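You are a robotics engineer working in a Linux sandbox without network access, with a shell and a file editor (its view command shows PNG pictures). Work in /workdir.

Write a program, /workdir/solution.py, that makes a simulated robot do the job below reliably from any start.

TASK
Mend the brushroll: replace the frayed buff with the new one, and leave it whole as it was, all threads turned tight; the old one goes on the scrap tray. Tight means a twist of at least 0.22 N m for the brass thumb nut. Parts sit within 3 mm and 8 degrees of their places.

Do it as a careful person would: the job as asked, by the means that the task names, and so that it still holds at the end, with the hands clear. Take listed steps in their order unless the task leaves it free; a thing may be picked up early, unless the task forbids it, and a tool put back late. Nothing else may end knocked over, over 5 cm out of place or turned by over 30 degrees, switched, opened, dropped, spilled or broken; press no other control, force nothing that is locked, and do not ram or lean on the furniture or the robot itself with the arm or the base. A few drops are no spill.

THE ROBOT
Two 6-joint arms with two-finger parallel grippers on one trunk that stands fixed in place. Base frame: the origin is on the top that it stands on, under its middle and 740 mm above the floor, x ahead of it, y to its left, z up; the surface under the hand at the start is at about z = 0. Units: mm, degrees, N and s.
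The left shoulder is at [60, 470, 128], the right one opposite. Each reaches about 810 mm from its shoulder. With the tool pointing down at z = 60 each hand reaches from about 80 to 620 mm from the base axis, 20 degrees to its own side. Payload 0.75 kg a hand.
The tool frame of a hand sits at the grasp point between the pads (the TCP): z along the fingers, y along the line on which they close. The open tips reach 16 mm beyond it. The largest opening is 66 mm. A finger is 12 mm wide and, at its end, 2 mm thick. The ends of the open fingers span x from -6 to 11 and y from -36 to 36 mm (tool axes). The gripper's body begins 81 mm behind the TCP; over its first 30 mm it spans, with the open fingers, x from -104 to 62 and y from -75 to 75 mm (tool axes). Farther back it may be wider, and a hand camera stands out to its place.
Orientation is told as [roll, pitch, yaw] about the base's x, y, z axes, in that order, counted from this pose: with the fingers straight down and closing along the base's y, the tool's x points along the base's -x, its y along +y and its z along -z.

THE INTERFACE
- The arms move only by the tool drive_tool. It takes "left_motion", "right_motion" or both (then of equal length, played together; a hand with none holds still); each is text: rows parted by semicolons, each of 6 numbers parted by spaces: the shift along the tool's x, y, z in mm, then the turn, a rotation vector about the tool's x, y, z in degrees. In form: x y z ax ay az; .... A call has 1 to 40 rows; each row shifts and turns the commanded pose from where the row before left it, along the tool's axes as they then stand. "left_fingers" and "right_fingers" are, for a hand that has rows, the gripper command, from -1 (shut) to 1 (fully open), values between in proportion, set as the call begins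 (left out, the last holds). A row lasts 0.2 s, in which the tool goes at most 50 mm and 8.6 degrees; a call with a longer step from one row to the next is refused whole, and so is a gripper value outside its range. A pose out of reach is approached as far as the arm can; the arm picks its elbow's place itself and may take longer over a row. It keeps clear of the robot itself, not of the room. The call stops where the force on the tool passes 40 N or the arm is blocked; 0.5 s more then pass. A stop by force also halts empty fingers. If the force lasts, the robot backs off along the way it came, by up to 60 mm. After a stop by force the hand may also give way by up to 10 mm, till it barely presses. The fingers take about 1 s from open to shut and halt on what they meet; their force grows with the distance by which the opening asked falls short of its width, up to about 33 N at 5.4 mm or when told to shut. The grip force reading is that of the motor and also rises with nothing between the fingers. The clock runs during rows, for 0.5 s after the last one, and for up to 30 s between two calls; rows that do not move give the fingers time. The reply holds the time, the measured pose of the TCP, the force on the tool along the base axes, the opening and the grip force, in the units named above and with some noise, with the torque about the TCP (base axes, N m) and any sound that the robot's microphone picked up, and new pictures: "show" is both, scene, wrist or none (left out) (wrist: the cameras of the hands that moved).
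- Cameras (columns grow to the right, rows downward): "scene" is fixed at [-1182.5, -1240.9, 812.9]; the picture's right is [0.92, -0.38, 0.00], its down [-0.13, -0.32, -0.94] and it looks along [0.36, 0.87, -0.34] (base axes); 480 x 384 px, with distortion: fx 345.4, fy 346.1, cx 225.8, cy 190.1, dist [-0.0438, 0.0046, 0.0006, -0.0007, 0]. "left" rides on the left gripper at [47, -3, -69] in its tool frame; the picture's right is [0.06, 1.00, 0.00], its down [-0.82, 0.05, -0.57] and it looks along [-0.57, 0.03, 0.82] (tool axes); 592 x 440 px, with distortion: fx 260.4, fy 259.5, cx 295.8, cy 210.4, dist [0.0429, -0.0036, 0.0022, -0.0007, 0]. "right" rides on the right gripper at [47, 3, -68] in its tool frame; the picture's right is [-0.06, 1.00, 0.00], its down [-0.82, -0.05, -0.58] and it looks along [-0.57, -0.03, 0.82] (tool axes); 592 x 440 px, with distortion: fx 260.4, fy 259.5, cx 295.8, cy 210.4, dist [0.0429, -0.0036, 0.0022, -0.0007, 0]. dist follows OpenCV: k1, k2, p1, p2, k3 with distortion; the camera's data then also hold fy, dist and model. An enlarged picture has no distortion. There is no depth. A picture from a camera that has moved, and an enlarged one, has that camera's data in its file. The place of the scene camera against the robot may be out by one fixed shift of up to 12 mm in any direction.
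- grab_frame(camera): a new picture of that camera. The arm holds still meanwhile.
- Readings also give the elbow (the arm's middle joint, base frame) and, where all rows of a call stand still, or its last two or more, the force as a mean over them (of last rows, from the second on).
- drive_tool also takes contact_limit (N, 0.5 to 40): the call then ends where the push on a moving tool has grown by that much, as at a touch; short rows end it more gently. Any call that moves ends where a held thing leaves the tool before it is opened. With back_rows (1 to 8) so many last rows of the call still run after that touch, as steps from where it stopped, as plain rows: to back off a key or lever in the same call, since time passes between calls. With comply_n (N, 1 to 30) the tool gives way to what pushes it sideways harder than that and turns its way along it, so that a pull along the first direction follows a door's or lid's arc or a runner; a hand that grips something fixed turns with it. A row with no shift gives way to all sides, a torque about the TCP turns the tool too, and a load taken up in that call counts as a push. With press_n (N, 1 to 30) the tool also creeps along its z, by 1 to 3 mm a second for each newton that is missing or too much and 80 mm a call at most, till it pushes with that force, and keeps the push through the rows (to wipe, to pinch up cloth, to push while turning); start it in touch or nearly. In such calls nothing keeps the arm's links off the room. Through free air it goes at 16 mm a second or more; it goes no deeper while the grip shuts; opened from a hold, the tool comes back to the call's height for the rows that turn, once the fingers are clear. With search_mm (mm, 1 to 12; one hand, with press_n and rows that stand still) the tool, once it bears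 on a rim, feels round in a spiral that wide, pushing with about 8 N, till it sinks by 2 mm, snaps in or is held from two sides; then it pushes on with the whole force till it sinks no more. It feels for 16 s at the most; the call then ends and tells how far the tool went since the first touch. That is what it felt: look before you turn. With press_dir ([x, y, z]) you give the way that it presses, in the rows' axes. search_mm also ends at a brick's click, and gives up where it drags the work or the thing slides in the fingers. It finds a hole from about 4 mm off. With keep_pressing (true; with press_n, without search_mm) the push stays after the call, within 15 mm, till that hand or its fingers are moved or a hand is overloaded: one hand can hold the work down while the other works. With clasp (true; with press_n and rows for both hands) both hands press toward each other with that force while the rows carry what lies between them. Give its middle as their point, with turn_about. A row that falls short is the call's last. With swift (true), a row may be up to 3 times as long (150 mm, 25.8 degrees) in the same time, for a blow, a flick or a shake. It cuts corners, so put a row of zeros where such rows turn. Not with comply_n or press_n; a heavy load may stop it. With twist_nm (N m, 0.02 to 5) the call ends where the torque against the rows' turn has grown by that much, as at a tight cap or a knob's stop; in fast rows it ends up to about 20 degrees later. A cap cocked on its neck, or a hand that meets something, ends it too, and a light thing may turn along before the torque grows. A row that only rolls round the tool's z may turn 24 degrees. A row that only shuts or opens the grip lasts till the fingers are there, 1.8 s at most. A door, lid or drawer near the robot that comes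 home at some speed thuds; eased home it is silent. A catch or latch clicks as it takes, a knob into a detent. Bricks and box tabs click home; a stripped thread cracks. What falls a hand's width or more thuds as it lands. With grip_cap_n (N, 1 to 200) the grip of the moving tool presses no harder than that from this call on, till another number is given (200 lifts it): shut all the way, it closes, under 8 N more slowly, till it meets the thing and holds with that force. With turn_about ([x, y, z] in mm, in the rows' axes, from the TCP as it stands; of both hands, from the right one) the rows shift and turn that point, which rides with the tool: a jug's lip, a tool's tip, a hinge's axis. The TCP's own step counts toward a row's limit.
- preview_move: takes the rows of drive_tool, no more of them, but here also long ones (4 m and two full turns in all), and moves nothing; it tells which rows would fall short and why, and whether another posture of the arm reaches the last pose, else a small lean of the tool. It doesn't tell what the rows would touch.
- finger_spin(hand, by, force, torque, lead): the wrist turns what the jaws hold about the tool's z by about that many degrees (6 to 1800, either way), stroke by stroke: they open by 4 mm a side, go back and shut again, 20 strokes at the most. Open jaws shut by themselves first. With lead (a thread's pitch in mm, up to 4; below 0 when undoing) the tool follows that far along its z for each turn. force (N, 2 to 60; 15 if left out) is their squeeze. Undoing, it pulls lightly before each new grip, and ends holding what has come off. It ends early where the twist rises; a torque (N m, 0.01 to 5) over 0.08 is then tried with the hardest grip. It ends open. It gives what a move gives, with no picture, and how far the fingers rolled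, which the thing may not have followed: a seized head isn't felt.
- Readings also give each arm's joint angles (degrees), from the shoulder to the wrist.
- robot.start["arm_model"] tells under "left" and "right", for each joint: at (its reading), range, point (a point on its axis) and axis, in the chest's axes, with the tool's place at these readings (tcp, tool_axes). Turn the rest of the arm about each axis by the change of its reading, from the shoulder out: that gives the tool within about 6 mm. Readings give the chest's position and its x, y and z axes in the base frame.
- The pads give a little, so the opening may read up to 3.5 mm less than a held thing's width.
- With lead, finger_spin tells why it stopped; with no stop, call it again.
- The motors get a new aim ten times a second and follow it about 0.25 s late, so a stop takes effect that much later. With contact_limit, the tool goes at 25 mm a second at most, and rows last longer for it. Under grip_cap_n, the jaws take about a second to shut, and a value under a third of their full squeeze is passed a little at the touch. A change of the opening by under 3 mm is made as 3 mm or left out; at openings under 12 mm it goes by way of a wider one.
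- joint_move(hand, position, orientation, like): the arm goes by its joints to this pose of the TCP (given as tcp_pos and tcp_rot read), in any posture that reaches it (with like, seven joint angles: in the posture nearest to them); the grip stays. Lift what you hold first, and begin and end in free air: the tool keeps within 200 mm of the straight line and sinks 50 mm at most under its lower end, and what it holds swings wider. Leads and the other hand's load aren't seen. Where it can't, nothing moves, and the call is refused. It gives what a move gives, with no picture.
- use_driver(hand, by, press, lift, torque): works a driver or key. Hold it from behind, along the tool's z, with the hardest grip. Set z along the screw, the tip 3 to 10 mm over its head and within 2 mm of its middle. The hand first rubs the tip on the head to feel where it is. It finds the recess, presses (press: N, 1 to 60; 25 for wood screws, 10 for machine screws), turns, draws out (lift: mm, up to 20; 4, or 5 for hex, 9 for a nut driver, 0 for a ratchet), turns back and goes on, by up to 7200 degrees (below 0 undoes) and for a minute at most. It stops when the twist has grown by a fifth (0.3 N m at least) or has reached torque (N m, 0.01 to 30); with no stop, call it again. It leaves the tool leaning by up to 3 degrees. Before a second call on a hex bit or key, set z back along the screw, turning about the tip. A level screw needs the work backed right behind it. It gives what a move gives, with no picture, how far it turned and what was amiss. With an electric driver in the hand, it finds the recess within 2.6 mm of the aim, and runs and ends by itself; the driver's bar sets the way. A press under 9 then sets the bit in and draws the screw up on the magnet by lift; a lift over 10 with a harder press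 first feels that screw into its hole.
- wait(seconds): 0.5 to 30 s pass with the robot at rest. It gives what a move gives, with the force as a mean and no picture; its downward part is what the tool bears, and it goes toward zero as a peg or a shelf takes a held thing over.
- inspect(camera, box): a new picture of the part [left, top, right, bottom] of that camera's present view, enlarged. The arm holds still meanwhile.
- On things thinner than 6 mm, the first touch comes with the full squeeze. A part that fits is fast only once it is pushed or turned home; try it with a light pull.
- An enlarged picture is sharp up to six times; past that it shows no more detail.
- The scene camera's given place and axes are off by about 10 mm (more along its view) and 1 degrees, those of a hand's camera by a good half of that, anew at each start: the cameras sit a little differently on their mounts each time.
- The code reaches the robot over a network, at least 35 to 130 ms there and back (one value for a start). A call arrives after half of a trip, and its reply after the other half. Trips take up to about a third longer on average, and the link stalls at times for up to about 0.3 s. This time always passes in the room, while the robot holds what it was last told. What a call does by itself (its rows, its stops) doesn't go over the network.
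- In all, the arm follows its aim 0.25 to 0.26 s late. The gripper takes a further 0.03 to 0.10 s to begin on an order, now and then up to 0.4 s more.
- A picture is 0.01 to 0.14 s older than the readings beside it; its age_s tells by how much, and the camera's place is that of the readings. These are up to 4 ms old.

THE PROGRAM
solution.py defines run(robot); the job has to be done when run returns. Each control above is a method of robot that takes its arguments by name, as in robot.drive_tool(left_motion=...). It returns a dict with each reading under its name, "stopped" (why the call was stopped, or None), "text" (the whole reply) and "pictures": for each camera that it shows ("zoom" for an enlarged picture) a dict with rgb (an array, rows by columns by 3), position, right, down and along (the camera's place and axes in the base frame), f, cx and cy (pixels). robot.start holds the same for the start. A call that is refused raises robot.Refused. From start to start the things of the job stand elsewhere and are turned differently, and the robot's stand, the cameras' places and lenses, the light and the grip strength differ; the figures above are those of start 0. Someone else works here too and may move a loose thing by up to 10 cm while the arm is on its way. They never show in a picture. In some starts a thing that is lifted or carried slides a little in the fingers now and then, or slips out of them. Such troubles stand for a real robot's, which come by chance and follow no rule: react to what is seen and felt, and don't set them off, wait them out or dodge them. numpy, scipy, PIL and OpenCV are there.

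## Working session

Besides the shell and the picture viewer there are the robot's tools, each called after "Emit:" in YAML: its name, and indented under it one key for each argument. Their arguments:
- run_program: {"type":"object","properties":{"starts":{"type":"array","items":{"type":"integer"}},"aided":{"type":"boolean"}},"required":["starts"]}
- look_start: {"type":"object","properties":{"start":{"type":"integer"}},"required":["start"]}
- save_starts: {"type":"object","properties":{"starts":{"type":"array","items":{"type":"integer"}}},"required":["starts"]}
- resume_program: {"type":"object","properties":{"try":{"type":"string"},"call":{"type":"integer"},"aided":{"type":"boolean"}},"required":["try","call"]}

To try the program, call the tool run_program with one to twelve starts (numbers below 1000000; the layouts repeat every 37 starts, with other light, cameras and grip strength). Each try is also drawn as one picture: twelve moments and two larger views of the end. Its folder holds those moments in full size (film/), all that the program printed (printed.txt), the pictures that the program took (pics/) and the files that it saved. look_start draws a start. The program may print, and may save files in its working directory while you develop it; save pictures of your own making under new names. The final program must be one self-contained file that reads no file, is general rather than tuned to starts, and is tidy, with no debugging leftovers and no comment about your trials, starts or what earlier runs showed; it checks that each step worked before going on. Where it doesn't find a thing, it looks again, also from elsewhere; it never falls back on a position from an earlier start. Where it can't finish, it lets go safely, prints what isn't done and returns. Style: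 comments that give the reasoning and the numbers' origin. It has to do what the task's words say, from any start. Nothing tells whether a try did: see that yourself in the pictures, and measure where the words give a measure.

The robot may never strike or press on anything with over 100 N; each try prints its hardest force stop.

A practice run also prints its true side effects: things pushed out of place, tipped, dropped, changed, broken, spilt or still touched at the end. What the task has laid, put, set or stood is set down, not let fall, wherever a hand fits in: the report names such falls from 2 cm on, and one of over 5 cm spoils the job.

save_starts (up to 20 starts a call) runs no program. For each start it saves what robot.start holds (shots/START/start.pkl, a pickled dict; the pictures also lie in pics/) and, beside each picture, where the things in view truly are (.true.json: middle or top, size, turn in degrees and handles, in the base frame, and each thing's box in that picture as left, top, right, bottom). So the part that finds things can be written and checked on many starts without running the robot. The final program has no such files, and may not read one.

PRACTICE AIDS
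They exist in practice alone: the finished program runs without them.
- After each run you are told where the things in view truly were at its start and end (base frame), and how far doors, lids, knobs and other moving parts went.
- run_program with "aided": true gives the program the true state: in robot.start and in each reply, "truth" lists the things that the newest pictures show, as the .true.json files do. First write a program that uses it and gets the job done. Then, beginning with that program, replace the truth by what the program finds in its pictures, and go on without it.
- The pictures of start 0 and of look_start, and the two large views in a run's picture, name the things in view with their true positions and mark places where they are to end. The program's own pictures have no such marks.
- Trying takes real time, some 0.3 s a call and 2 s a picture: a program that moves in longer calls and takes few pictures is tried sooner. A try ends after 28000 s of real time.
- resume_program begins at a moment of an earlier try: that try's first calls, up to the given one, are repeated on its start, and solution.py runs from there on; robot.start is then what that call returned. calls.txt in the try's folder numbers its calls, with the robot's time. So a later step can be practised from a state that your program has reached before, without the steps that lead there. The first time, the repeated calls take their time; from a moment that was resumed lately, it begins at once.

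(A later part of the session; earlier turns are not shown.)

```bash
cd /workdir && cat src/g_handle.py src/h_fetch.py src/j_job.py
```

```text
# ---------------------------------------------------------------- handling the parts

BUFF_GRIP = 51.0                     # opening that holds a buff (53 mm) without squashing its hole out of square
STROKE = 300.0                       # degrees of the wrist's range that are used to turn the nut
TIGHT = 0.22                         # N m, from the task


class Handler(Lookout):
    """Grips, carries and places the round parts, always from above and across their rims."""

    held = None                          # the held part's top face, in the tool's frame

    def shut_on(self, arm, part, force):
        arm.shut(force, BUFF_GRIP if part.seams else 0)
        if abs(arm.width - part.width) > 4:
            self.let_go(arm)
            raise Mishap(f"the {part.name} is not between the fingers")

    def grip(self, arm, part, face):
        bite = min(part.height - 3, 13)  # the tips stay 3 mm or more above whatever the part lies on
        p = face.centre + (16 - bite) * UP
        R = down(self.best_yaw(arm, p))
        arm.travel(p + (bite + 16) * UP, R)
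        arm.settle(p + (bite + 4) * UP, R, 1.3)
        if not self.on_spindle(p):
            # Someone may have moved it while the hand was on its way.
            view = arm.zoom(face.centre, 8 + part.width / 2)
            again = find_face(view, part, face.centre, face.normal, reach=3)
            lf('again', view, part, again)  #D
            if again.share < 0.5:
                raise Mishap(f"the {part.name} has been moved")
        if arm.glide(p, R, 6) > 4:
            raise Mishap(f"the fingers met something beside the {part.name}")
        self.shut_on(arm, part, part.grip)
        st(arm, 'gripped ' + part.name)  #D
        p, R = arm.pose()
        self.held, arm.load = face.moved(-R.T @ p, R.T), part.width / 2

    def in_hand(self, arm, part):
        """Measure how the part sits in the fingers now; it may have slid."""
        p, R = arm.pose()
        if abs(arm.width - part.width) > 6:
            raise Mishap(f"the {part.name} is not in the hand")
        guess = self.held.moved(p, R)
        view = arm.zoom(guess.centre, 8 + part.width / 2)
        if part.seams:
            # A buff is squashed to the jaws' width; stretching space across the jaws makes it round again.
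            squash = R @ np.diag([1, 1 - max(55.3 - arm.width, 0) / 95, 1]) @ R.T
            view.p, view.R = p + np.linalg.solve(squash, view.p - p), squash @ view.R
        face = find_face(view, part, guess.centre, guess.normal, 10, 6, 8)
        self.held = face.moved(-R.T @ p, R.T)
        self.held.score = face.score; self.held.yellow = face.yellow; lf('hand', view, part, self.held)  #D
        if face.share < 0.5 or self.held.tilt() > 20 or self.held.centre[2] > 13:
            raise Mishap(f"the {part.name} sits badly in the hand")

    def placing(self, part, bottom, yaw):
        """The tool's pose that has the held part level, with its underside's middle at a point."""
        R = down(yaw) @ swing(self.held.normal, -UP)
        return bottom + part.height * UP - R @ self.held.centre, R

    def lift(self, arm, part):
        """Draw the held part off the spindle or the table, gently enough to leave the stand where it is."""
        p, R = arm.pose()
        threaded = self.on_spindle(p)
        by = (TIP.top + 6 if threaded else 20) + part.height - (p + R @ self.held.centre)[2]
        if by > 3 and arm.glide(p + by * UP, R, 5 if threaded else 10, 6 if part is NUT else 12) > 5:
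            self.let_go(arm)
            raise Mishap(f"the {part.name} does not come off")

    def let_go(self, arm):
        arm.open(60)                     # no wider, so that the fingers stay off the tray's walls
        p, R = arm.pose()
        if p[2] + 25 < arm.ceiling(p):
            arm.glide(p + 25 * UP, R, 13, 12)
        arm.open()

    def set_down(self, arm, part, spot):
        yaw = self.best_yaw(arm, spot + 20 * UP)
        arm.travel(*self.placing(part, spot + 35 * UP, yaw))
        self.in_hand(arm, part)
        short = arm.glide(*self.placing(part, spot - 2 * UP, yaw), 10, 5)
        st(arm, 'set down %s short %.1f' % (part.name, short))  #D
        if short > 9:
            self.table.wood[self.table.distance_to(spot) < 30] = False
            raise Astray(f"something is in the way under the {part.name}")
        self.spots[part] = spot + part.height * UP
        self.let_go(arm)

    def unload(self, arm, part):
        """Empty the hand without seeing how the part sits in it, if it is there at all."""
        arm.load = 0.0
        arm.shut(10)
        if arm.width > 20:               # wider than the spindle
            spot = self.free_spot([arm])
            R = down(self.best_yaw(arm, spot + 20 * UP))
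            arm.travel(at(spot, 65), R)
            arm.glide(at(spot, 18), R, 5, 6)
            self.spots[part] = at(spot, part.height)
        st(arm, 'unloaded')  #D
        self.let_go(arm)

    def put_on(self, arm, part):
        """Slide the held part down the spindle, its square hole turned to fit the shank."""
        square = self.find_tip(arm)
        self.in_hand(arm, part)
        tip = at(self.axis, TIP.top)
        yaw = self.best_yaw(arm, tip, square - bearing(self.placing(part, tip, 0)[1] @ self.held.side) + np.arange(0, 360, 90))
        arm.go(*self.placing(part, tip + 18 * UP, yaw))
        arm.settle(*self.placing(part, tip + 4 * UP, yaw), 0.9)
        for _ in range(3):
            short = arm.glide(*self.placing(part, at(tip, part.seat), yaw))
            st(arm, 'put on %s short %.1f' % (part.name, short))  #D
            if short < 4:
                self.spots.pop(part, None)
                return self.let_go(arm)
            for turn in (6, -12, 6):     # it has caught on the shank's corners: wriggle it
                arm.roll(turn, 3)
        raise Mishap(f"the {part.name} does not go down the spindle")

    def wind_up(self, arm, to):
        """Roll the wrist to this angle of its range."""
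        arm.roll(to - arm.side * arm.aim[5], 23)

    def unscrew(self, arm, face):
        """Turn the nut up its stud till it only rests there, 7 mm above its seat; the pitch is 1 mm."""
        self.grip(arm, NUT, face)
        arm.shut(HARDEST)
        self.wind_up(arm, STROKE / 2)
        for _ in range(int(np.clip(np.ceil((NUT.top + 9 - face.centre[2]) * 360 / STROKE), 2, 8))):
            arm.open(46)
            self.wind_up(arm, -STROKE / 2)
            self.shut_on(arm, NUT, NUT.grip)
            arm.roll(STROKE)
            st(arm, 'stroke')  #D
        self.let_go(arm)

    def screw_on(self, arm):
        """Set the nut on its stud and run it down till it bears on the flange."""
        self.find_tip(arm)
        self.in_hand(arm, NUT)
        tip = at(self.axis, TIP.top)
        yaw = self.best_yaw(arm, tip)
        arm.go(*self.placing(NUT, tip + 18 * UP, yaw))
        arm.settle(*self.placing(NUT, tip + 2 * UP, yaw), 0.5)
        short = arm.glide(*self.placing(NUT, at(tip, NUT.seat + 5), yaw), 3, 5)
        st(arm, 'nut on, short %.1f' % short)  #D
        if short > 6:
            raise Mishap("the thumb nut does not go on the stud")
        self.spots.pop(NUT, None)
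        self.wind_up(arm, -STROKE / 2)
        arm.relax()
        arm.open(46)
        arm.glide(at(self.axis, NUT.top + 5), arm.pose()[1])
        drag = []
        for _ in range(12):
            self.wind_up(arm, STROKE / 2)
            self.shut_on(arm, NUT, 20)
            if arm.roll(-STROKE, 10, twist_nm=0.15):
                break
            st(arm, 'run down')  #D
            drag.append(arm.torque[2])
            arm.open(46)
        self.tighten(arm, np.median(drag) if drag else 0.1)

    def tighten(self, arm, drag):
        """Short turns with the hardest grip, till the twist beyond the wrist's own drag has three times been ample."""
        twists = []
        while len(twists) < 14 and sum(twist > 1.5 * TIGHT for twist in twists) < 3:
            if arm.side * arm.aim[5] < -STROKE / 2:
                arm.open(46)
                self.wind_up(arm, 0)
            self.shut_on(arm, NUT, HARDEST)
            arm.roll(-6, 6)
            twists.append(arm.torque[2] - drag)
            st(arm, 'burst')  #D
            arm.open(40)
        log('twists', np.array(twists), drag)  #D
        self.let_go(arm)
        if max(twists) < 1.15 * TIGHT:
            raise Mishap("the thumb nut does not get tight")


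# ---------------------------------------------------------------- getting the new buff to lie flat and free

class Fetcher(Handler):
    def ready_new_buff(self):
        self.spots[NEW] = self.table.outlines(NEW)[0]


# ---------------------------------------------------------------- the job

ASIDE, TRAY, SPINDLE = "aside", "on the scrap tray", "on the spindle"
STEPS = [(NUT, ASIDE), (FLANGE, ASIDE), (RING, ASIDE), (OLD, TRAY),
         (NEW, SPINDLE), (RING, SPINDLE), (FLANGE, SPINDLE), (NUT, SPINDLE)]


class Job(Fetcher):
    """Moves part after part, and starts a move over from what it sees whenever something goes amiss."""

    def target(self, goal):
        return self.tray if goal == TRAY else self.axis

    def holder(self, part):
        """The arm that still has a good hold of the part, if any."""
        for arm in self.arms:
            if arm.load:
                try:
                    self.in_hand(arm, part)
                    return arm
                except Mishap:
                    self.unload(arm, part)
        return None

    def pick_up(self, part, goal):
        arm, face = self.locate(part, self.target(goal))
        if part is NUT and self.on_spindle(face.centre):
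            self.unscrew(arm, face)
            arm, face = self.locate(part)
        self.grip(arm, part, face)
        return arm

    def deliver(self, arm, part, goal):
        """Take the held part to its goal, or toward it. Returns whether it is seen to be there."""
        if goal == ASIDE or self.headroom(arm, self.target(goal)) < 0:
            self.set_down(arm, part, self.free_spot([arm] if goal == ASIDE else self.arms))
            return goal == ASIDE
        if goal == TRAY:
            self.set_down(arm, part, at(self.tray, TRAY_FLOOR))
            face = self.locate(part)[1]
            tray = Table(self.look_round(self.engage(arm), self.tray)).tray()
            log('tray now', tray)  #D
            if tray is None or flat(face.centre - tray) > TRAY_SIZE / 2 - 20:
                raise Astray(f"the {part.name} has missed the tray")
            return True
        if part is NUT:
            self.screw_on(arm)
        else:
            self.put_on(arm, part)
        face = self.locate(part)[1]
        return self.on_spindle(face.centre) and face.centre[2] < part.top + 3 and face.tilt() < 6

    def move(self, part, goal):
        for _ in range(12):
            try:
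                arm = self.holder(part) or self.pick_up(part, goal)
                self.lift(arm, part)
                if self.deliver(arm, part, goal):
                    return
            except Mishap as mishap:
                log('MISHAP', mishap)  #D
                print(f"{mishap}.")  #D
                if isinstance(mishap, Astray):
                    self.empty_hands(part)
                    self.get_bearings()
        raise Trouble(f"the {part.name} could not be put {goal}")

    def empty_hands(self, part):
        for arm in self.arms:
            if arm.load:
                self.unload(arm, part)

    def withdraw(self, part):
        """Leave nothing in the fingers and the hands clear, as far as that still can be done."""
        with suppress(Trouble):
            self.empty_hands(part)
        for arm in self.arms:
            with suppress(Trouble):
                arm.open()
                self.park(arm)

    def work(self):
        steps = list(STEPS)
        try:
            self.get_bearings()
            self.ready_new_buff()
            while steps:
                self.move(*steps[0])
                steps.pop(0)
                if len(steps) == 4 and EXTRA: self.survey(SURVEY)  #D
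        except Trouble as trouble:
            log('TROUBLE', trouble)  #D
            print(f"Stopped: {trouble}. Not done: " + ", ".join(f"{part.name} {goal}" for part, goal in steps) + ".")
        else:
            log('DONE')  #D
            print("The brushroll has its new buff, the nut is tight, and the frayed buff is on the scrap tray.")
        self.withdraw(steps[0][0] if steps else None)


def run(robot):
    robot = Spy(robot)  #D
    Job(robot).work()
```

```bash
cd /workdir && cat dbg.py build.py e19.py e20.py e21.py e22.py off.py
```

```text
import pickle, time, builtins, os
np.set_printoptions(precision=2, suppress=True, linewidth=190)
LOG=open('log.txt','w'); COUNT=[0,0]; REPLAY=None; EXTRA=False
def log(*a): builtins.print(*a,file=LOG,flush=True)
def v1(v): return '['+' '.join('%.1f'%x for x in v)+']'
def st(a,tag=''):
    p,R=a.pose(); log(tag,'c%d t=%.0f'%(COUNT[1],a.reply['clock']),a.name[0],v1(p),v1(to_rpy(R)),'F',v1(a.force),'Tz',a.torque[2],'w',a.width,a.squeeze,'lag',v1(a.aim-a.q),a.reply['stopped'] or '',a.reply.get('sound') or '')
def seen_by(v):
    COUNT[0]+=1; name='v%03d'%COUNT[0]; v.tag=name
    pickle.dump(dict(rgb=v.rgb,f=v.f,centre=v.centre,dist=v.dist,p=v.p,R=v.R,tool=v.tool(),width=v.width,load=v.load),open(name+'.pkl','wb'))
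    return v
def resave(views):
    for v in views: pickle.dump(dict(rgb=v.rgb,f=v.f,centre=v.centre,dist=v.dist,p=v.p,R=v.R,tool=v.tool(),width=v.width,load=v.load),open(v.tag+'.pkl','wb'))
def lf(tag,v,part,f): log('  SEE',tag,v.tag,part.name,v1(f.centre),'n',f.normal,'share %.2f score %.2f y%d side %.1f'%(f.share,getattr(f,'score',0),getattr(f,'yellow',0),wrap(bearing(f.side),90)))
KEY=('brushroll stand','buff','frayed buff','tan bristle ring','clamping flange','brass thumb nut','scrap tray')
class Spy:
    "counts calls, logs sounds and (when aided) every change of the true state"
    def __init__(s,r):
        s.r=r; s.Refused=r.Refused; s.last={}; s.old=open('/workdir/runs/%s/replies.pkl'%REPLAY[0],'rb') if REPLAY else None
        s.start=pickle.load(s.old) if REPLAY else r.start; s.out=open('replies.pkl','wb'); s.note(s.start)
    def note(s,rep):
        pickle.dump(rep,s.out); s.out.flush()
        for t in rep.get('truth') or []:
            if t['name'] in KEY:
                k=(t['centre'],t['yaw'],t['tilt'])
                if s.last.get(t['name'])!=k: s.last[t['name']]=k; log('      TRUE',t['name'],*k)
        for l in rep.get('text','').splitlines():
            if any(w in l.lower() for w in ('sound','heard','short','left the','microphone')): log('      TEXT c%d'%COUNT[1],l[:300])
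    def __getattr__(s,n):
        def f(**k):
            COUNT[1]+=1; rep=pickle.load(s.old) if REPLAY and COUNT[1]<=REPLAY[1] else getattr(s.r,n)(**k); s.note(rep); return rep
        return f
def guarded(f):
    def g(robot):
        try: f(robot)
        except Exception as e:
            import traceback; log(traceback.format_exc()); builtins.print('CRASH',repr(e))
    return g
def fresh(robot,old):
    "a new Job in the middle of an earlier try"
    now=robot.start; robot=Spy(robot); robot.start=pickle.load(open('/workdir/runs/%s/replies.pkl'%old,'rb')); j=Job(robot)
    for a in j.arms: a.read(now); a.aim=a.q.copy()
    return robot,j
import sys,glob,re
# build.py [final | extra.py]
src=''.join(open(f).read() for f in sorted(glob.glob('/workdir/src/*.py')))
if sys.argv[1:]==['final']:
    src=''.join(l for l in src.splitlines(True) if not l.rstrip().endswith('#D'))
else:
    src+=open("/workdir/dbg.py").read()+''.join(open(f).read() for f in sys.argv[1:])+"\nrun=guarded(run)\n"
compile(src,'solution.py','exec'); open('/workdir/solution.py','w').write(src); print(len(src.splitlines()),'lines')
def run(robot):
    robot,j,a,b,ax,d=begin(robot)
    n=int(os.getcwd().split('start')[-1]); log('== n',n)
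    yaw=j.best_yaw(a,at(ax,100),bearing(d)+np.array([90,270])); R=down(yaw)
    def rep(tag): a.look(); log('REL',tag,round(a.reply['clock']-t0),*rel(robot),v1(a.force),v1(a.pose()[0]-P),time.strftime('%T'))
    if n<37:
        P=at(ax,100); a.travel(at(ax,160),R); a.glide(P,R,15); a.shut(25); t0=a.reply['clock']
        piv=ax-72*d; T=rot(np.cross(d,UP)*10); a.go(piv+T@(P-piv),T@R,2.0); rep('tipped')
        for k in range(8):
            a.read(robot.wait(seconds=25)); rep('air')
        a.go(P,R,2); rep('down')
    else:
        P=at(ax,68); a.travel(at(ax,160),R); a.glide(P,R,15); a.shut(25); t0=a.reply['clock']
        off=np.zeros(3); lean=np.zeros(3)
        def steer(p,rows):
            nonlocal off,lean
            js=a.line(p+off-5*UP,rot(lean)@R,1e3,a.aim)[-1]
            a.play([a.aim+(js-a.aim)*s for s in np.arange(1,rows+1)/rows])
            q,M=a.pose(); off=off+at(np.clip(0.6*(p-q),-8,8),0); off*=min(1,26/np.linalg.norm(off)); lean=np.clip(lean+0.6*rotvec(R@M.T),-6,6)
        while a.reply['clock']-t0<200 and a.pose()[0][2]<P[2]+4:
            for s in np.arange(-15,20.1,2.5): steer(P-d*s,5)
            rep('fwd')
            off=-off; lean=-lean; steer(P+d*15,6); off=-off*.7; lean=-lean*.7
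        a.go(P,R,5)
    a.open(); a.glide(at(a.pose()[0],170),R,20); rep('open')
    f=j.sight(a,NUT,at(a.pose()[0],NUT.top+4),35); ax=at(f.centre,0); P=at(ax,100)
    w=unit(at(b.shoulder,0)-ax); b.travel(at(ax+230*w,70),down(bearing(-w),35)); R=down(j.best_yaw(a,P,bearing(w)+np.array([90,270])))
    a.travel(at(ax,160),R); a.glide(P,R,15); a.shut(25)
    piv=ax-72*w; T=rot(np.cross(w,UP)*33); a.go(piv+T@(P-piv),T@R,6.0); b.zoom(at(ax,40),100); rep('under'); a.go(P,R,6); a.open()
def run(robot):
    robot,j,a,b,ax,d=begin(robot)
    def rep(tag): a.look(); log('REL',tag,round(a.reply['clock']-t0),*rel(robot),v1(a.force),a.width)
    v=a.zoom(at(ax,140),40); f=find_face(v,NUT,at(ax,143),reach=25,depth=12,tilt=10); lf('== nut',v,NUT,f)
    ax=j.axis=at(f.centre-124*f.normal,0)
    views=[]; top=at(ax,min(250,a.ceiling(ax)-5))
    for t in (-120,0,120):
        a.travel(top,down(a.facing(ax)+t)); views.append(a.look())
    T=Table(views); r=T.distance_to(ax); m=T.white&(r>70)&(r<100)
    m=cv2.morphologyEx(m.astype(np.uint8),cv2.MORPH_OPEN,disc(1))>0
    z=(T.points[m]-ax)[:,:2]; ang=np.degrees(np.arctan2(z[:,1],z[:,0])); A=np.arange(0,360,3); votes=(abs(wrap(ang[:,None]-A))<18).sum(0)
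    out=heading(A[votes.argmax()]); log('== white',m.sum(),votes.max(),out,d)
    out=d
    a=j.engage(j.nearest(at(ax+170*out,20)))
    a.travel(at(ax+50*out,min(165,a.ceiling(ax+50*out)-3)),down(j.best_yaw(a,at(ax+60*out,165),bearing(out)+np.array([90,180,270]))))
    v=a.zoom(at(ax+72*out,20),55); f=find_face(v,NEW,at(ax+72*out,20),reach=28,depth=2); lf('== buff',v,NEW,f)
    out=unit(at(f.centre-ax,0)); dist=flat(f.centre-ax); log('== d',dist,rel(robot)[-1])
    yaw=min((bearing(out),bearing(-out)),key=lambda y:abs(wrap(y-a.facing(ax))))
    R=rot(30*np.cross(UP,out))@down(yaw); P=at(ax+max(dist,78)*out,7)-R@[2.5,0,16]
    a.travel(P+15*out+40*UP,R); a.glide(P,R,8); st(a,'== down'); log('#####',COUNT); a.shut(20); t0=a.reply['clock']; rep('shut')
    for k in range(1,9):
        a.go(P+out*8*k,R,1.0); rep('pull')
        if flat(a.pose()[0]-P)>45: break
    a.open(); a.go(a.pose()[0]+30*UP+10*out,R); rep('open')
def run(robot):
    robot,j=fresh(robot,'033_start8'); j.get_bearings(); j.ready_new_buff(); j.locate(NUT)
FAR=[(260,380,260,0,0),(260,520,260,10,0),(230,680,260,50,0),(330,640,260,20,5),(330,760,260,45,5),(120,760,260,80,0),(260,560,260,-60,0)]
def run(robot):
    robot=Spy(robot); j=Job(robot); j.get_bearings()
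    log(j.arms[0].chain.limits, j.arms[0].chain.axes, j.arms[0].chain.points)
    n=int(os.getcwd().split('start')[-1]); P=np.array({12:[152,276,27],14:[330,357,43],29:[343,752,27]}[n%37],float)
    j.survey(FAR); a=j.engage(j.arms[0]); log(COUNT)
    for t in (-120,0,120):
        y=a.facing(P)+t; a.travel(at(P,170)-45*heading(y),down(y)); a.look(); a.zoom(P,60)
"offline helpers: exec the source, load pickled views"
import glob,pickle,os,re,sys,time
exec(''.join(open(f).read() for f in sorted(glob.glob('/workdir/src/*.py'))))
np.set_printoptions(precision=2,suppress=True,linewidth=190)
def log(*a): pass
def lf(*a): pass
def V(d,n):
    k=pickle.load(open(f'/workdir/runs/{d}/v{int(n):03d}.pkl','rb')); v=View.__new__(View); t=k.pop('tool'); v.__dict__.update(k); v.tool=lambda:t; return v
PARTS={p.name:p for p in (NUT,FLANGE,RING,OLD,NEW,TIP)}
def sights(d):
    for l in open(f'/workdir/runs/{d}/log.txt'):
        m=re.match(r'\s*SEE (\S+) v(\d+) (.*?) \[(.*?)\].*share ([\d.]+)',l)
        if m: yield m[1],int(m[2]),PARTS[m[3]],np.array(m[4].split(),float),float(m[5])
```

```bash
cd /workdir && cat show.py lg mh rl; ls runs | tail -20; python show.py m1.png runs/037_start 6 0.5 12:31 12:32 12:33 12:34 12:35 12:36 14:31 14:32 14:33 14:34 14:35 14:36 29:31 29:32 29:33 29:34 29:35 29:36
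```

```text
import sys,pickle,cv2,numpy as np
# show.py out rundir cols scale n...
out,d,cols,sc=sys.argv[1],sys.argv[2],int(sys.argv[3]),float(sys.argv[4]); ims=[]
for n in sys.argv[5:]:
    dd=d
    if ':' in n: dd,n=n.split(':'); dd=d+dd
    i=pickle.load(open(f'{dd}/v{int(n):03d}.pkl','rb'))['rgb'][:,:,::-1]; i=cv2.resize(i,None,fx=sc,fy=sc,interpolation=cv2.INTER_AREA)
    cv2.putText(i,dd.split('start')[-1]+':'+n,(3,14),0,.5,(0,255,0),1); ims.append(i)
H=max(i.shape[0] for i in ims);W=max(i.shape[1] for i in ims); M=np.zeros((-(-len(ims)//cols)*H,cols*W,3),np.uint8)
for k,i in enumerate(ims): M[k//cols*H:k//cols*H+i.shape[0],k%cols*W:k%cols*W+i.shape[1]]=i
cv2.imwrite(out,M)
#!/bin/bash
# lg rundir [regex-to-drop]
grep -v "${2:-TRUE\|glide\|stroke}" /workdir/runs/$1/log.txt | sed 's/ lag \[[^]]*\]//; s/\(settled [0-9]* \[[^]]*\]\).*/\1/; s/  */ /g' | cut -c1-150
#!/bin/bash
# mh rundir pattern before after
./lg $1 "${5:-glide\|stroke\|TEXT.*stopped}" | grep -m${6:-1} -B$3 -A$4 "$2" | sed 's/\.0\b//g; s/,//g'
#!/bin/bash
for d in /workdir/runs/$1*; do echo $d; grep "REL\|##\|==\|STOP" $d/log.txt | sed 's/\.0\b//g; s/[(),]//g; s/REL//'; done
033_start1
033_start10
033_start13
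033_start15
033_start16
033_start17
033_start18
033_start19
033_start3
033_start5
033_start7
033_start8
034_start8
035_start8
036_start12
036_start14
036_start29
037_start12
037_start14
037_start29
```

View /workdir/m1.png

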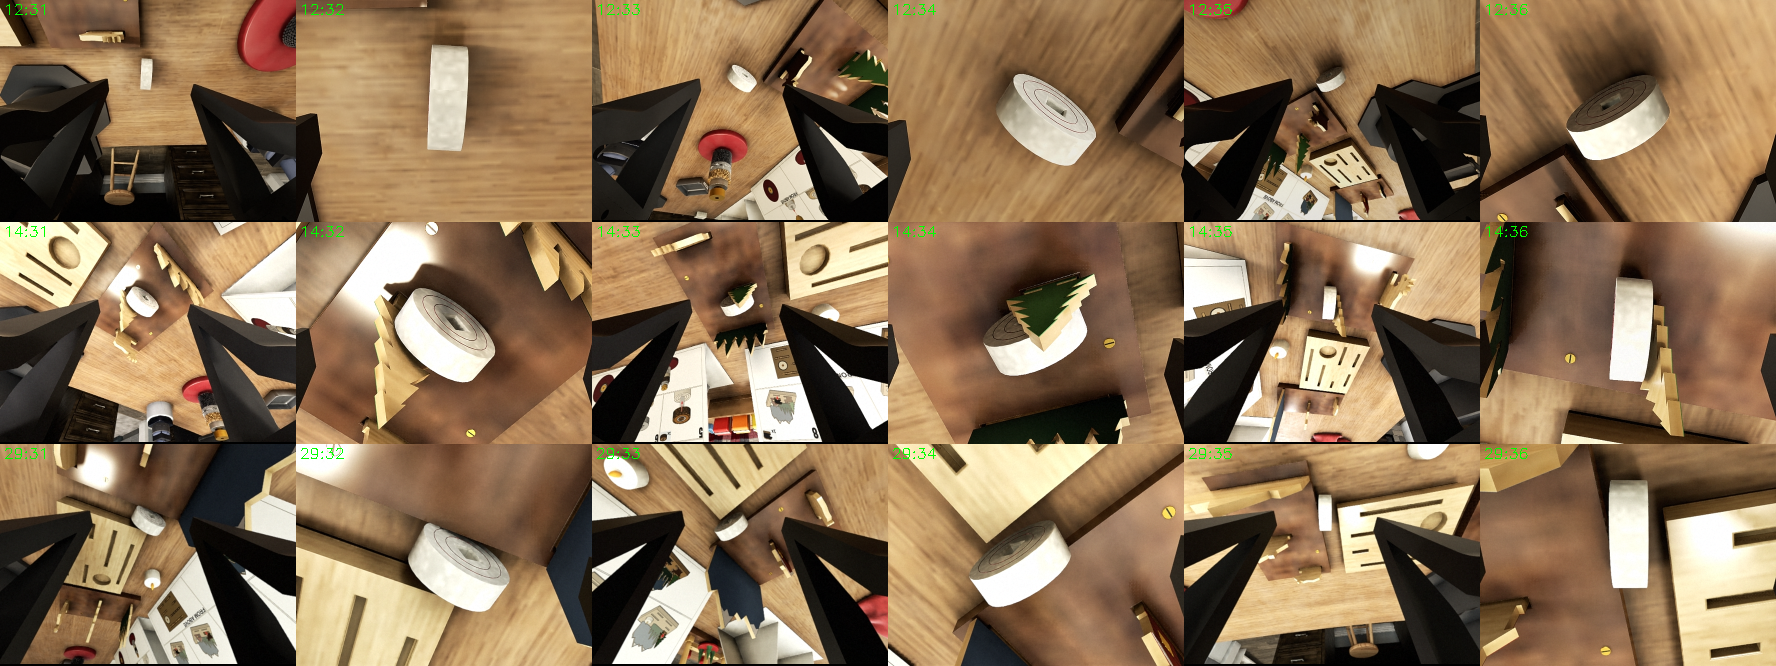

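```bash
cd /workdir && cat elib.py; ls runs | head -120 | tr '\n' ' '; echo; ./rl 028 | cut -c1-110 | head -150
```

```text
DIRS={(241,79):(13,63),(341,73):(-56,4),(251,100):(-2,1),(226,92):(10,-38),(188,-56):(40,78),(321,9):(-22,39),(249,141):(-34,34)}
def rel(robot):
    s=robot.last['brushroll stand']; b=robot.last.get('buff'); n=robot.last['brass thumb nut']
    return (s, np.array(n[0][:2])-s[0][:2], b, round(flat(np.array(s[0])-b[0]),1) if b else None)
def begin(robot):
    robot=Spy(robot); j=Job(robot); j.get_bearings()
    a=j.engage(j.nearest(j.axis)); b=j.arms[a.side>0]
    f=j.sight(a,NUT,at(j.axis,NUT.top),30); ax=at(f.centre,0); a.look()
    c=robot.last['brushroll stand'][0]; k,d=min(DIRS.items(),key=lambda kv:flat(np.array(kv[0])-c[:2]))
    if flat(np.array(k)-c[:2])>5: d=(np.array(robot.last['buff'][0])-c)[:2] if 'buff' in robot.last else -f.normal[:2]
    d=unit(np.r_[d,0.]); log('=====',COUNT,d)
    return robot,j,a,b,ax,d
003_start12 004_start1 005_start1 005_start38 006_start3 007_start1 007_start2 008_start1 009_start1 010_start1 011_start11 011_start14 011_start22 011_start26 011_start29 011_start30 011_start31 011_start32 011_start35 012_start0 012_start22 012_start30 013_start41 013_start44 013_start47 013_start48 013_start49 013_start50 013_start51 013_start58 013_start62 013_start66 013_start67 013_start72 014_start4 014_start8 015_start4 016_start4 017_start4 018_start4 019_start4 020_start4 021_start4 022_start4 023_start2 024_start1 024_start3 024_start5 024_start6 025_start0 025_start2 025_start22 026_start0 026_start22 026_start30 027_start30 028_start11 028_start22 028_start26 029_start22 029_start26 029_start32 030_start22 030_start23 030_start30 031_start2 031_start22 031_start26 031_start31 031_start32 031_start39 031_start59 031_start63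 031_start68 031_start69 032_start0 032_start2 032_start20 032_start27 032_start35 032_start9 033_start1 033_start10 033_start13 033_start15 033_start16 033_start17 033_start18 033_start19 033_start3 033_start5 033_start7 033_start8 034_start8 035_start8 036_start12 036_start14 036_start29 037_start12 037_start14 037_start29 
/workdir/runs/028_start11
===== [18 38]
##### [18 44]
 30 [250 141 67] -102 2 [215 175 10] -96 3 48.8 [1.3 -1.5 4.5]
 60 [251 140 67] -102 2 [217 175 10] -95 4 48.8 [2.1 -2 4.3]
 90 [251 141 67] -102 2 [217 175 11] -95 4 48.1 [0.7 -1.3 0.7]
 120 [251 140 67] -102 1 [217 175 11] -94 4 48.8 [0.5 -2.5 3.7]
 150 [250 140 67] -102 2 [220 174 10] -93 4 45.3 [1.1 -2.8 3.7]
 180 [248 140 68] -100 3 [225 172 10] -94 3 39.4 [-0.7 -2.2 4.8]
 210 [250 137 78] -102 9 [227 175 9] -95 0 44.4 [2.4 -5.3 9.1]
 240 [250 138 78] -104 13 [225 181 9] -98 0 49.7 [1.6 -3.4 7.5]
 270 [250 141 77] -104 11 [222 186 8] -98 0 53 [-0.4 -0.6 6.9]
 300 [250 142 77] -105 11 [220 190 8] -98 0 56.6 [-0.8 -0.4 5]
 330 [250 142 76] -105 10 [217 193 9] -98 0 60.7 [0.5 0.3 4.5]
 360 [250 142 76] -105 10 [215 196 9] -97 1 64.4 [0.3 1 4.6]
 390 [250 142 76] -105 10 [213 199 9] -97 1 68 [0.7 0.9 3.7]
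 420 [250 142 75] -105 9 [211 202 9] -97 1 71.6 [1 -0.3 2.4]
 450 [250 142 75] -105 9 [209 204 9] -97 1 74.3 [0 0.6 3.1]
 [251 142 75] -105 9 [209 204 9] -97 1 74.9
 0 [251 142 75] -105 9 [209 204 9] -97 1 74.9 [0.6 0.4 -2.2]
 30 [251 142 75] -105 9 [209 204 9] -97 1 74.9 [-0.3 0.5 -3.1]
/workdir/runs/028_start22
===== [18 38]
##### [18 45]
 30 [251 100 67] -92 2 None None [0.3 -1.9 1.1]
 60 [250 99 67] -92 2 None None [-0.6 -0.8 2.6]
 90 [251 99 67] -91 2 None None [0 -1.5 6.1]
 120 [251 99 67] -90 2 None None [-0.4 -0.2 2.1]
 150 [251 99 67] -90 2 None None [0.6 -0.7 0.5]
 180 [250 99 67] -89 2 None None [0.5 -1.4 0.1]
 210 [250 100 67] -89 2 None None [-0.7 -1.3 0.1]
 240 [248 99 67] -87 2 None None [-1.6 0 3.8]
 270 [246 99 67] -86 2 None None [-1.5 -0.7 7.3]
 300 [244 98 67] -85 2 None None [-2.7 -0.7 3.3]
 330 [242 98 67] -84 2 None None [-3.5 -0.7 6.8]
 360 [241 97 67] -83 2 None None [-5.5 0.3 4.5]
 390 [240 97 67] -82 2 None None [-4.3 -1.6 5.6]
 420 [240 98 68] -81 2 None None [-4.4 -0.7 5.5]
 450 [239 97 68] -82 3 None None [-3.8 -2.9 5.2]
 [233 96 68] -80 2 None None
 0 [233 96 68] -80 2 None None [0.8 -0.7 -1.4]
 30 [233 96 68] -80 2 None None [0 -0.8 -1.9]
/workdir/runs/028_start26
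===== [18 38]
##### [18 44]
 30 [322 11 67] -100 1 [299 48 11] -73 4 43.6 [0.2 -0.5 0.1]
 60 [322 11 67] -100 1 [299 48 11] -73 4 43.6 [-0.3 1 0.6]
 90 [321 12 67] -100 1 [299 48 11] -73 4 42.2 [0.6 1.1 0]
 120 [321 12 67] -100 2 [299 48 11] -73 4 42.2 [-1.7 1.3 0.9]
 150 [321 11 67] -101 2 [299 48 11] -73 4 43 [-0.3 2.5 0.6]
 180 [321 12 67] -101 2 [299 48 11] -73 4 42.2 [-0.3 1.6 -0.1]
 210 [321 11 67] -101 2 [299 48 11] -73 4 43 [0.3 1.7 0.7]
 240 [321 11 68] -101 3 [299 48 11] -73 4 43 [0.2 -0.9 1.3]
 270 [321 11 68] -101 3 [299 48 11] -73 4 43 [-0.7 0.1 0.6]
 300 [320 11 69] -100 4 [299 48 11] -73 4 42.5 [0.3 -1.3 0.2]
 330 [321 10 82] -101 5 [299 48 11] -73 4 43.9 [-1.8 1.9 9.9]
 360 [322 9 83] -102 1 [299 48 11] -73 4 45.3 [0 0.6 7.9]
 390 [322 8 83] -103 1 [299 48 11] -73 4 46.1 [-0.3 1.4 7.7]
 420 [322 8 83] -103 1 [299 48 11] -73 4 46.1 [-1.3 1.2 4.7]
 450 [322 8 83] -103 1 [299 48 11] -73 4 46.1 [0.9 1.3 5.3]
 [322 8 83] -103 1 [299 48 11] -73 4 46.1
 0 [322 8 83] -103 1 [299 48 11] -73 4 46.1 [-4.5 7.1 -2.6]
 30 [322 8 83] -103 1 [299 48 11] -73 4 46.1 [-5 6.6 -3.2]
```

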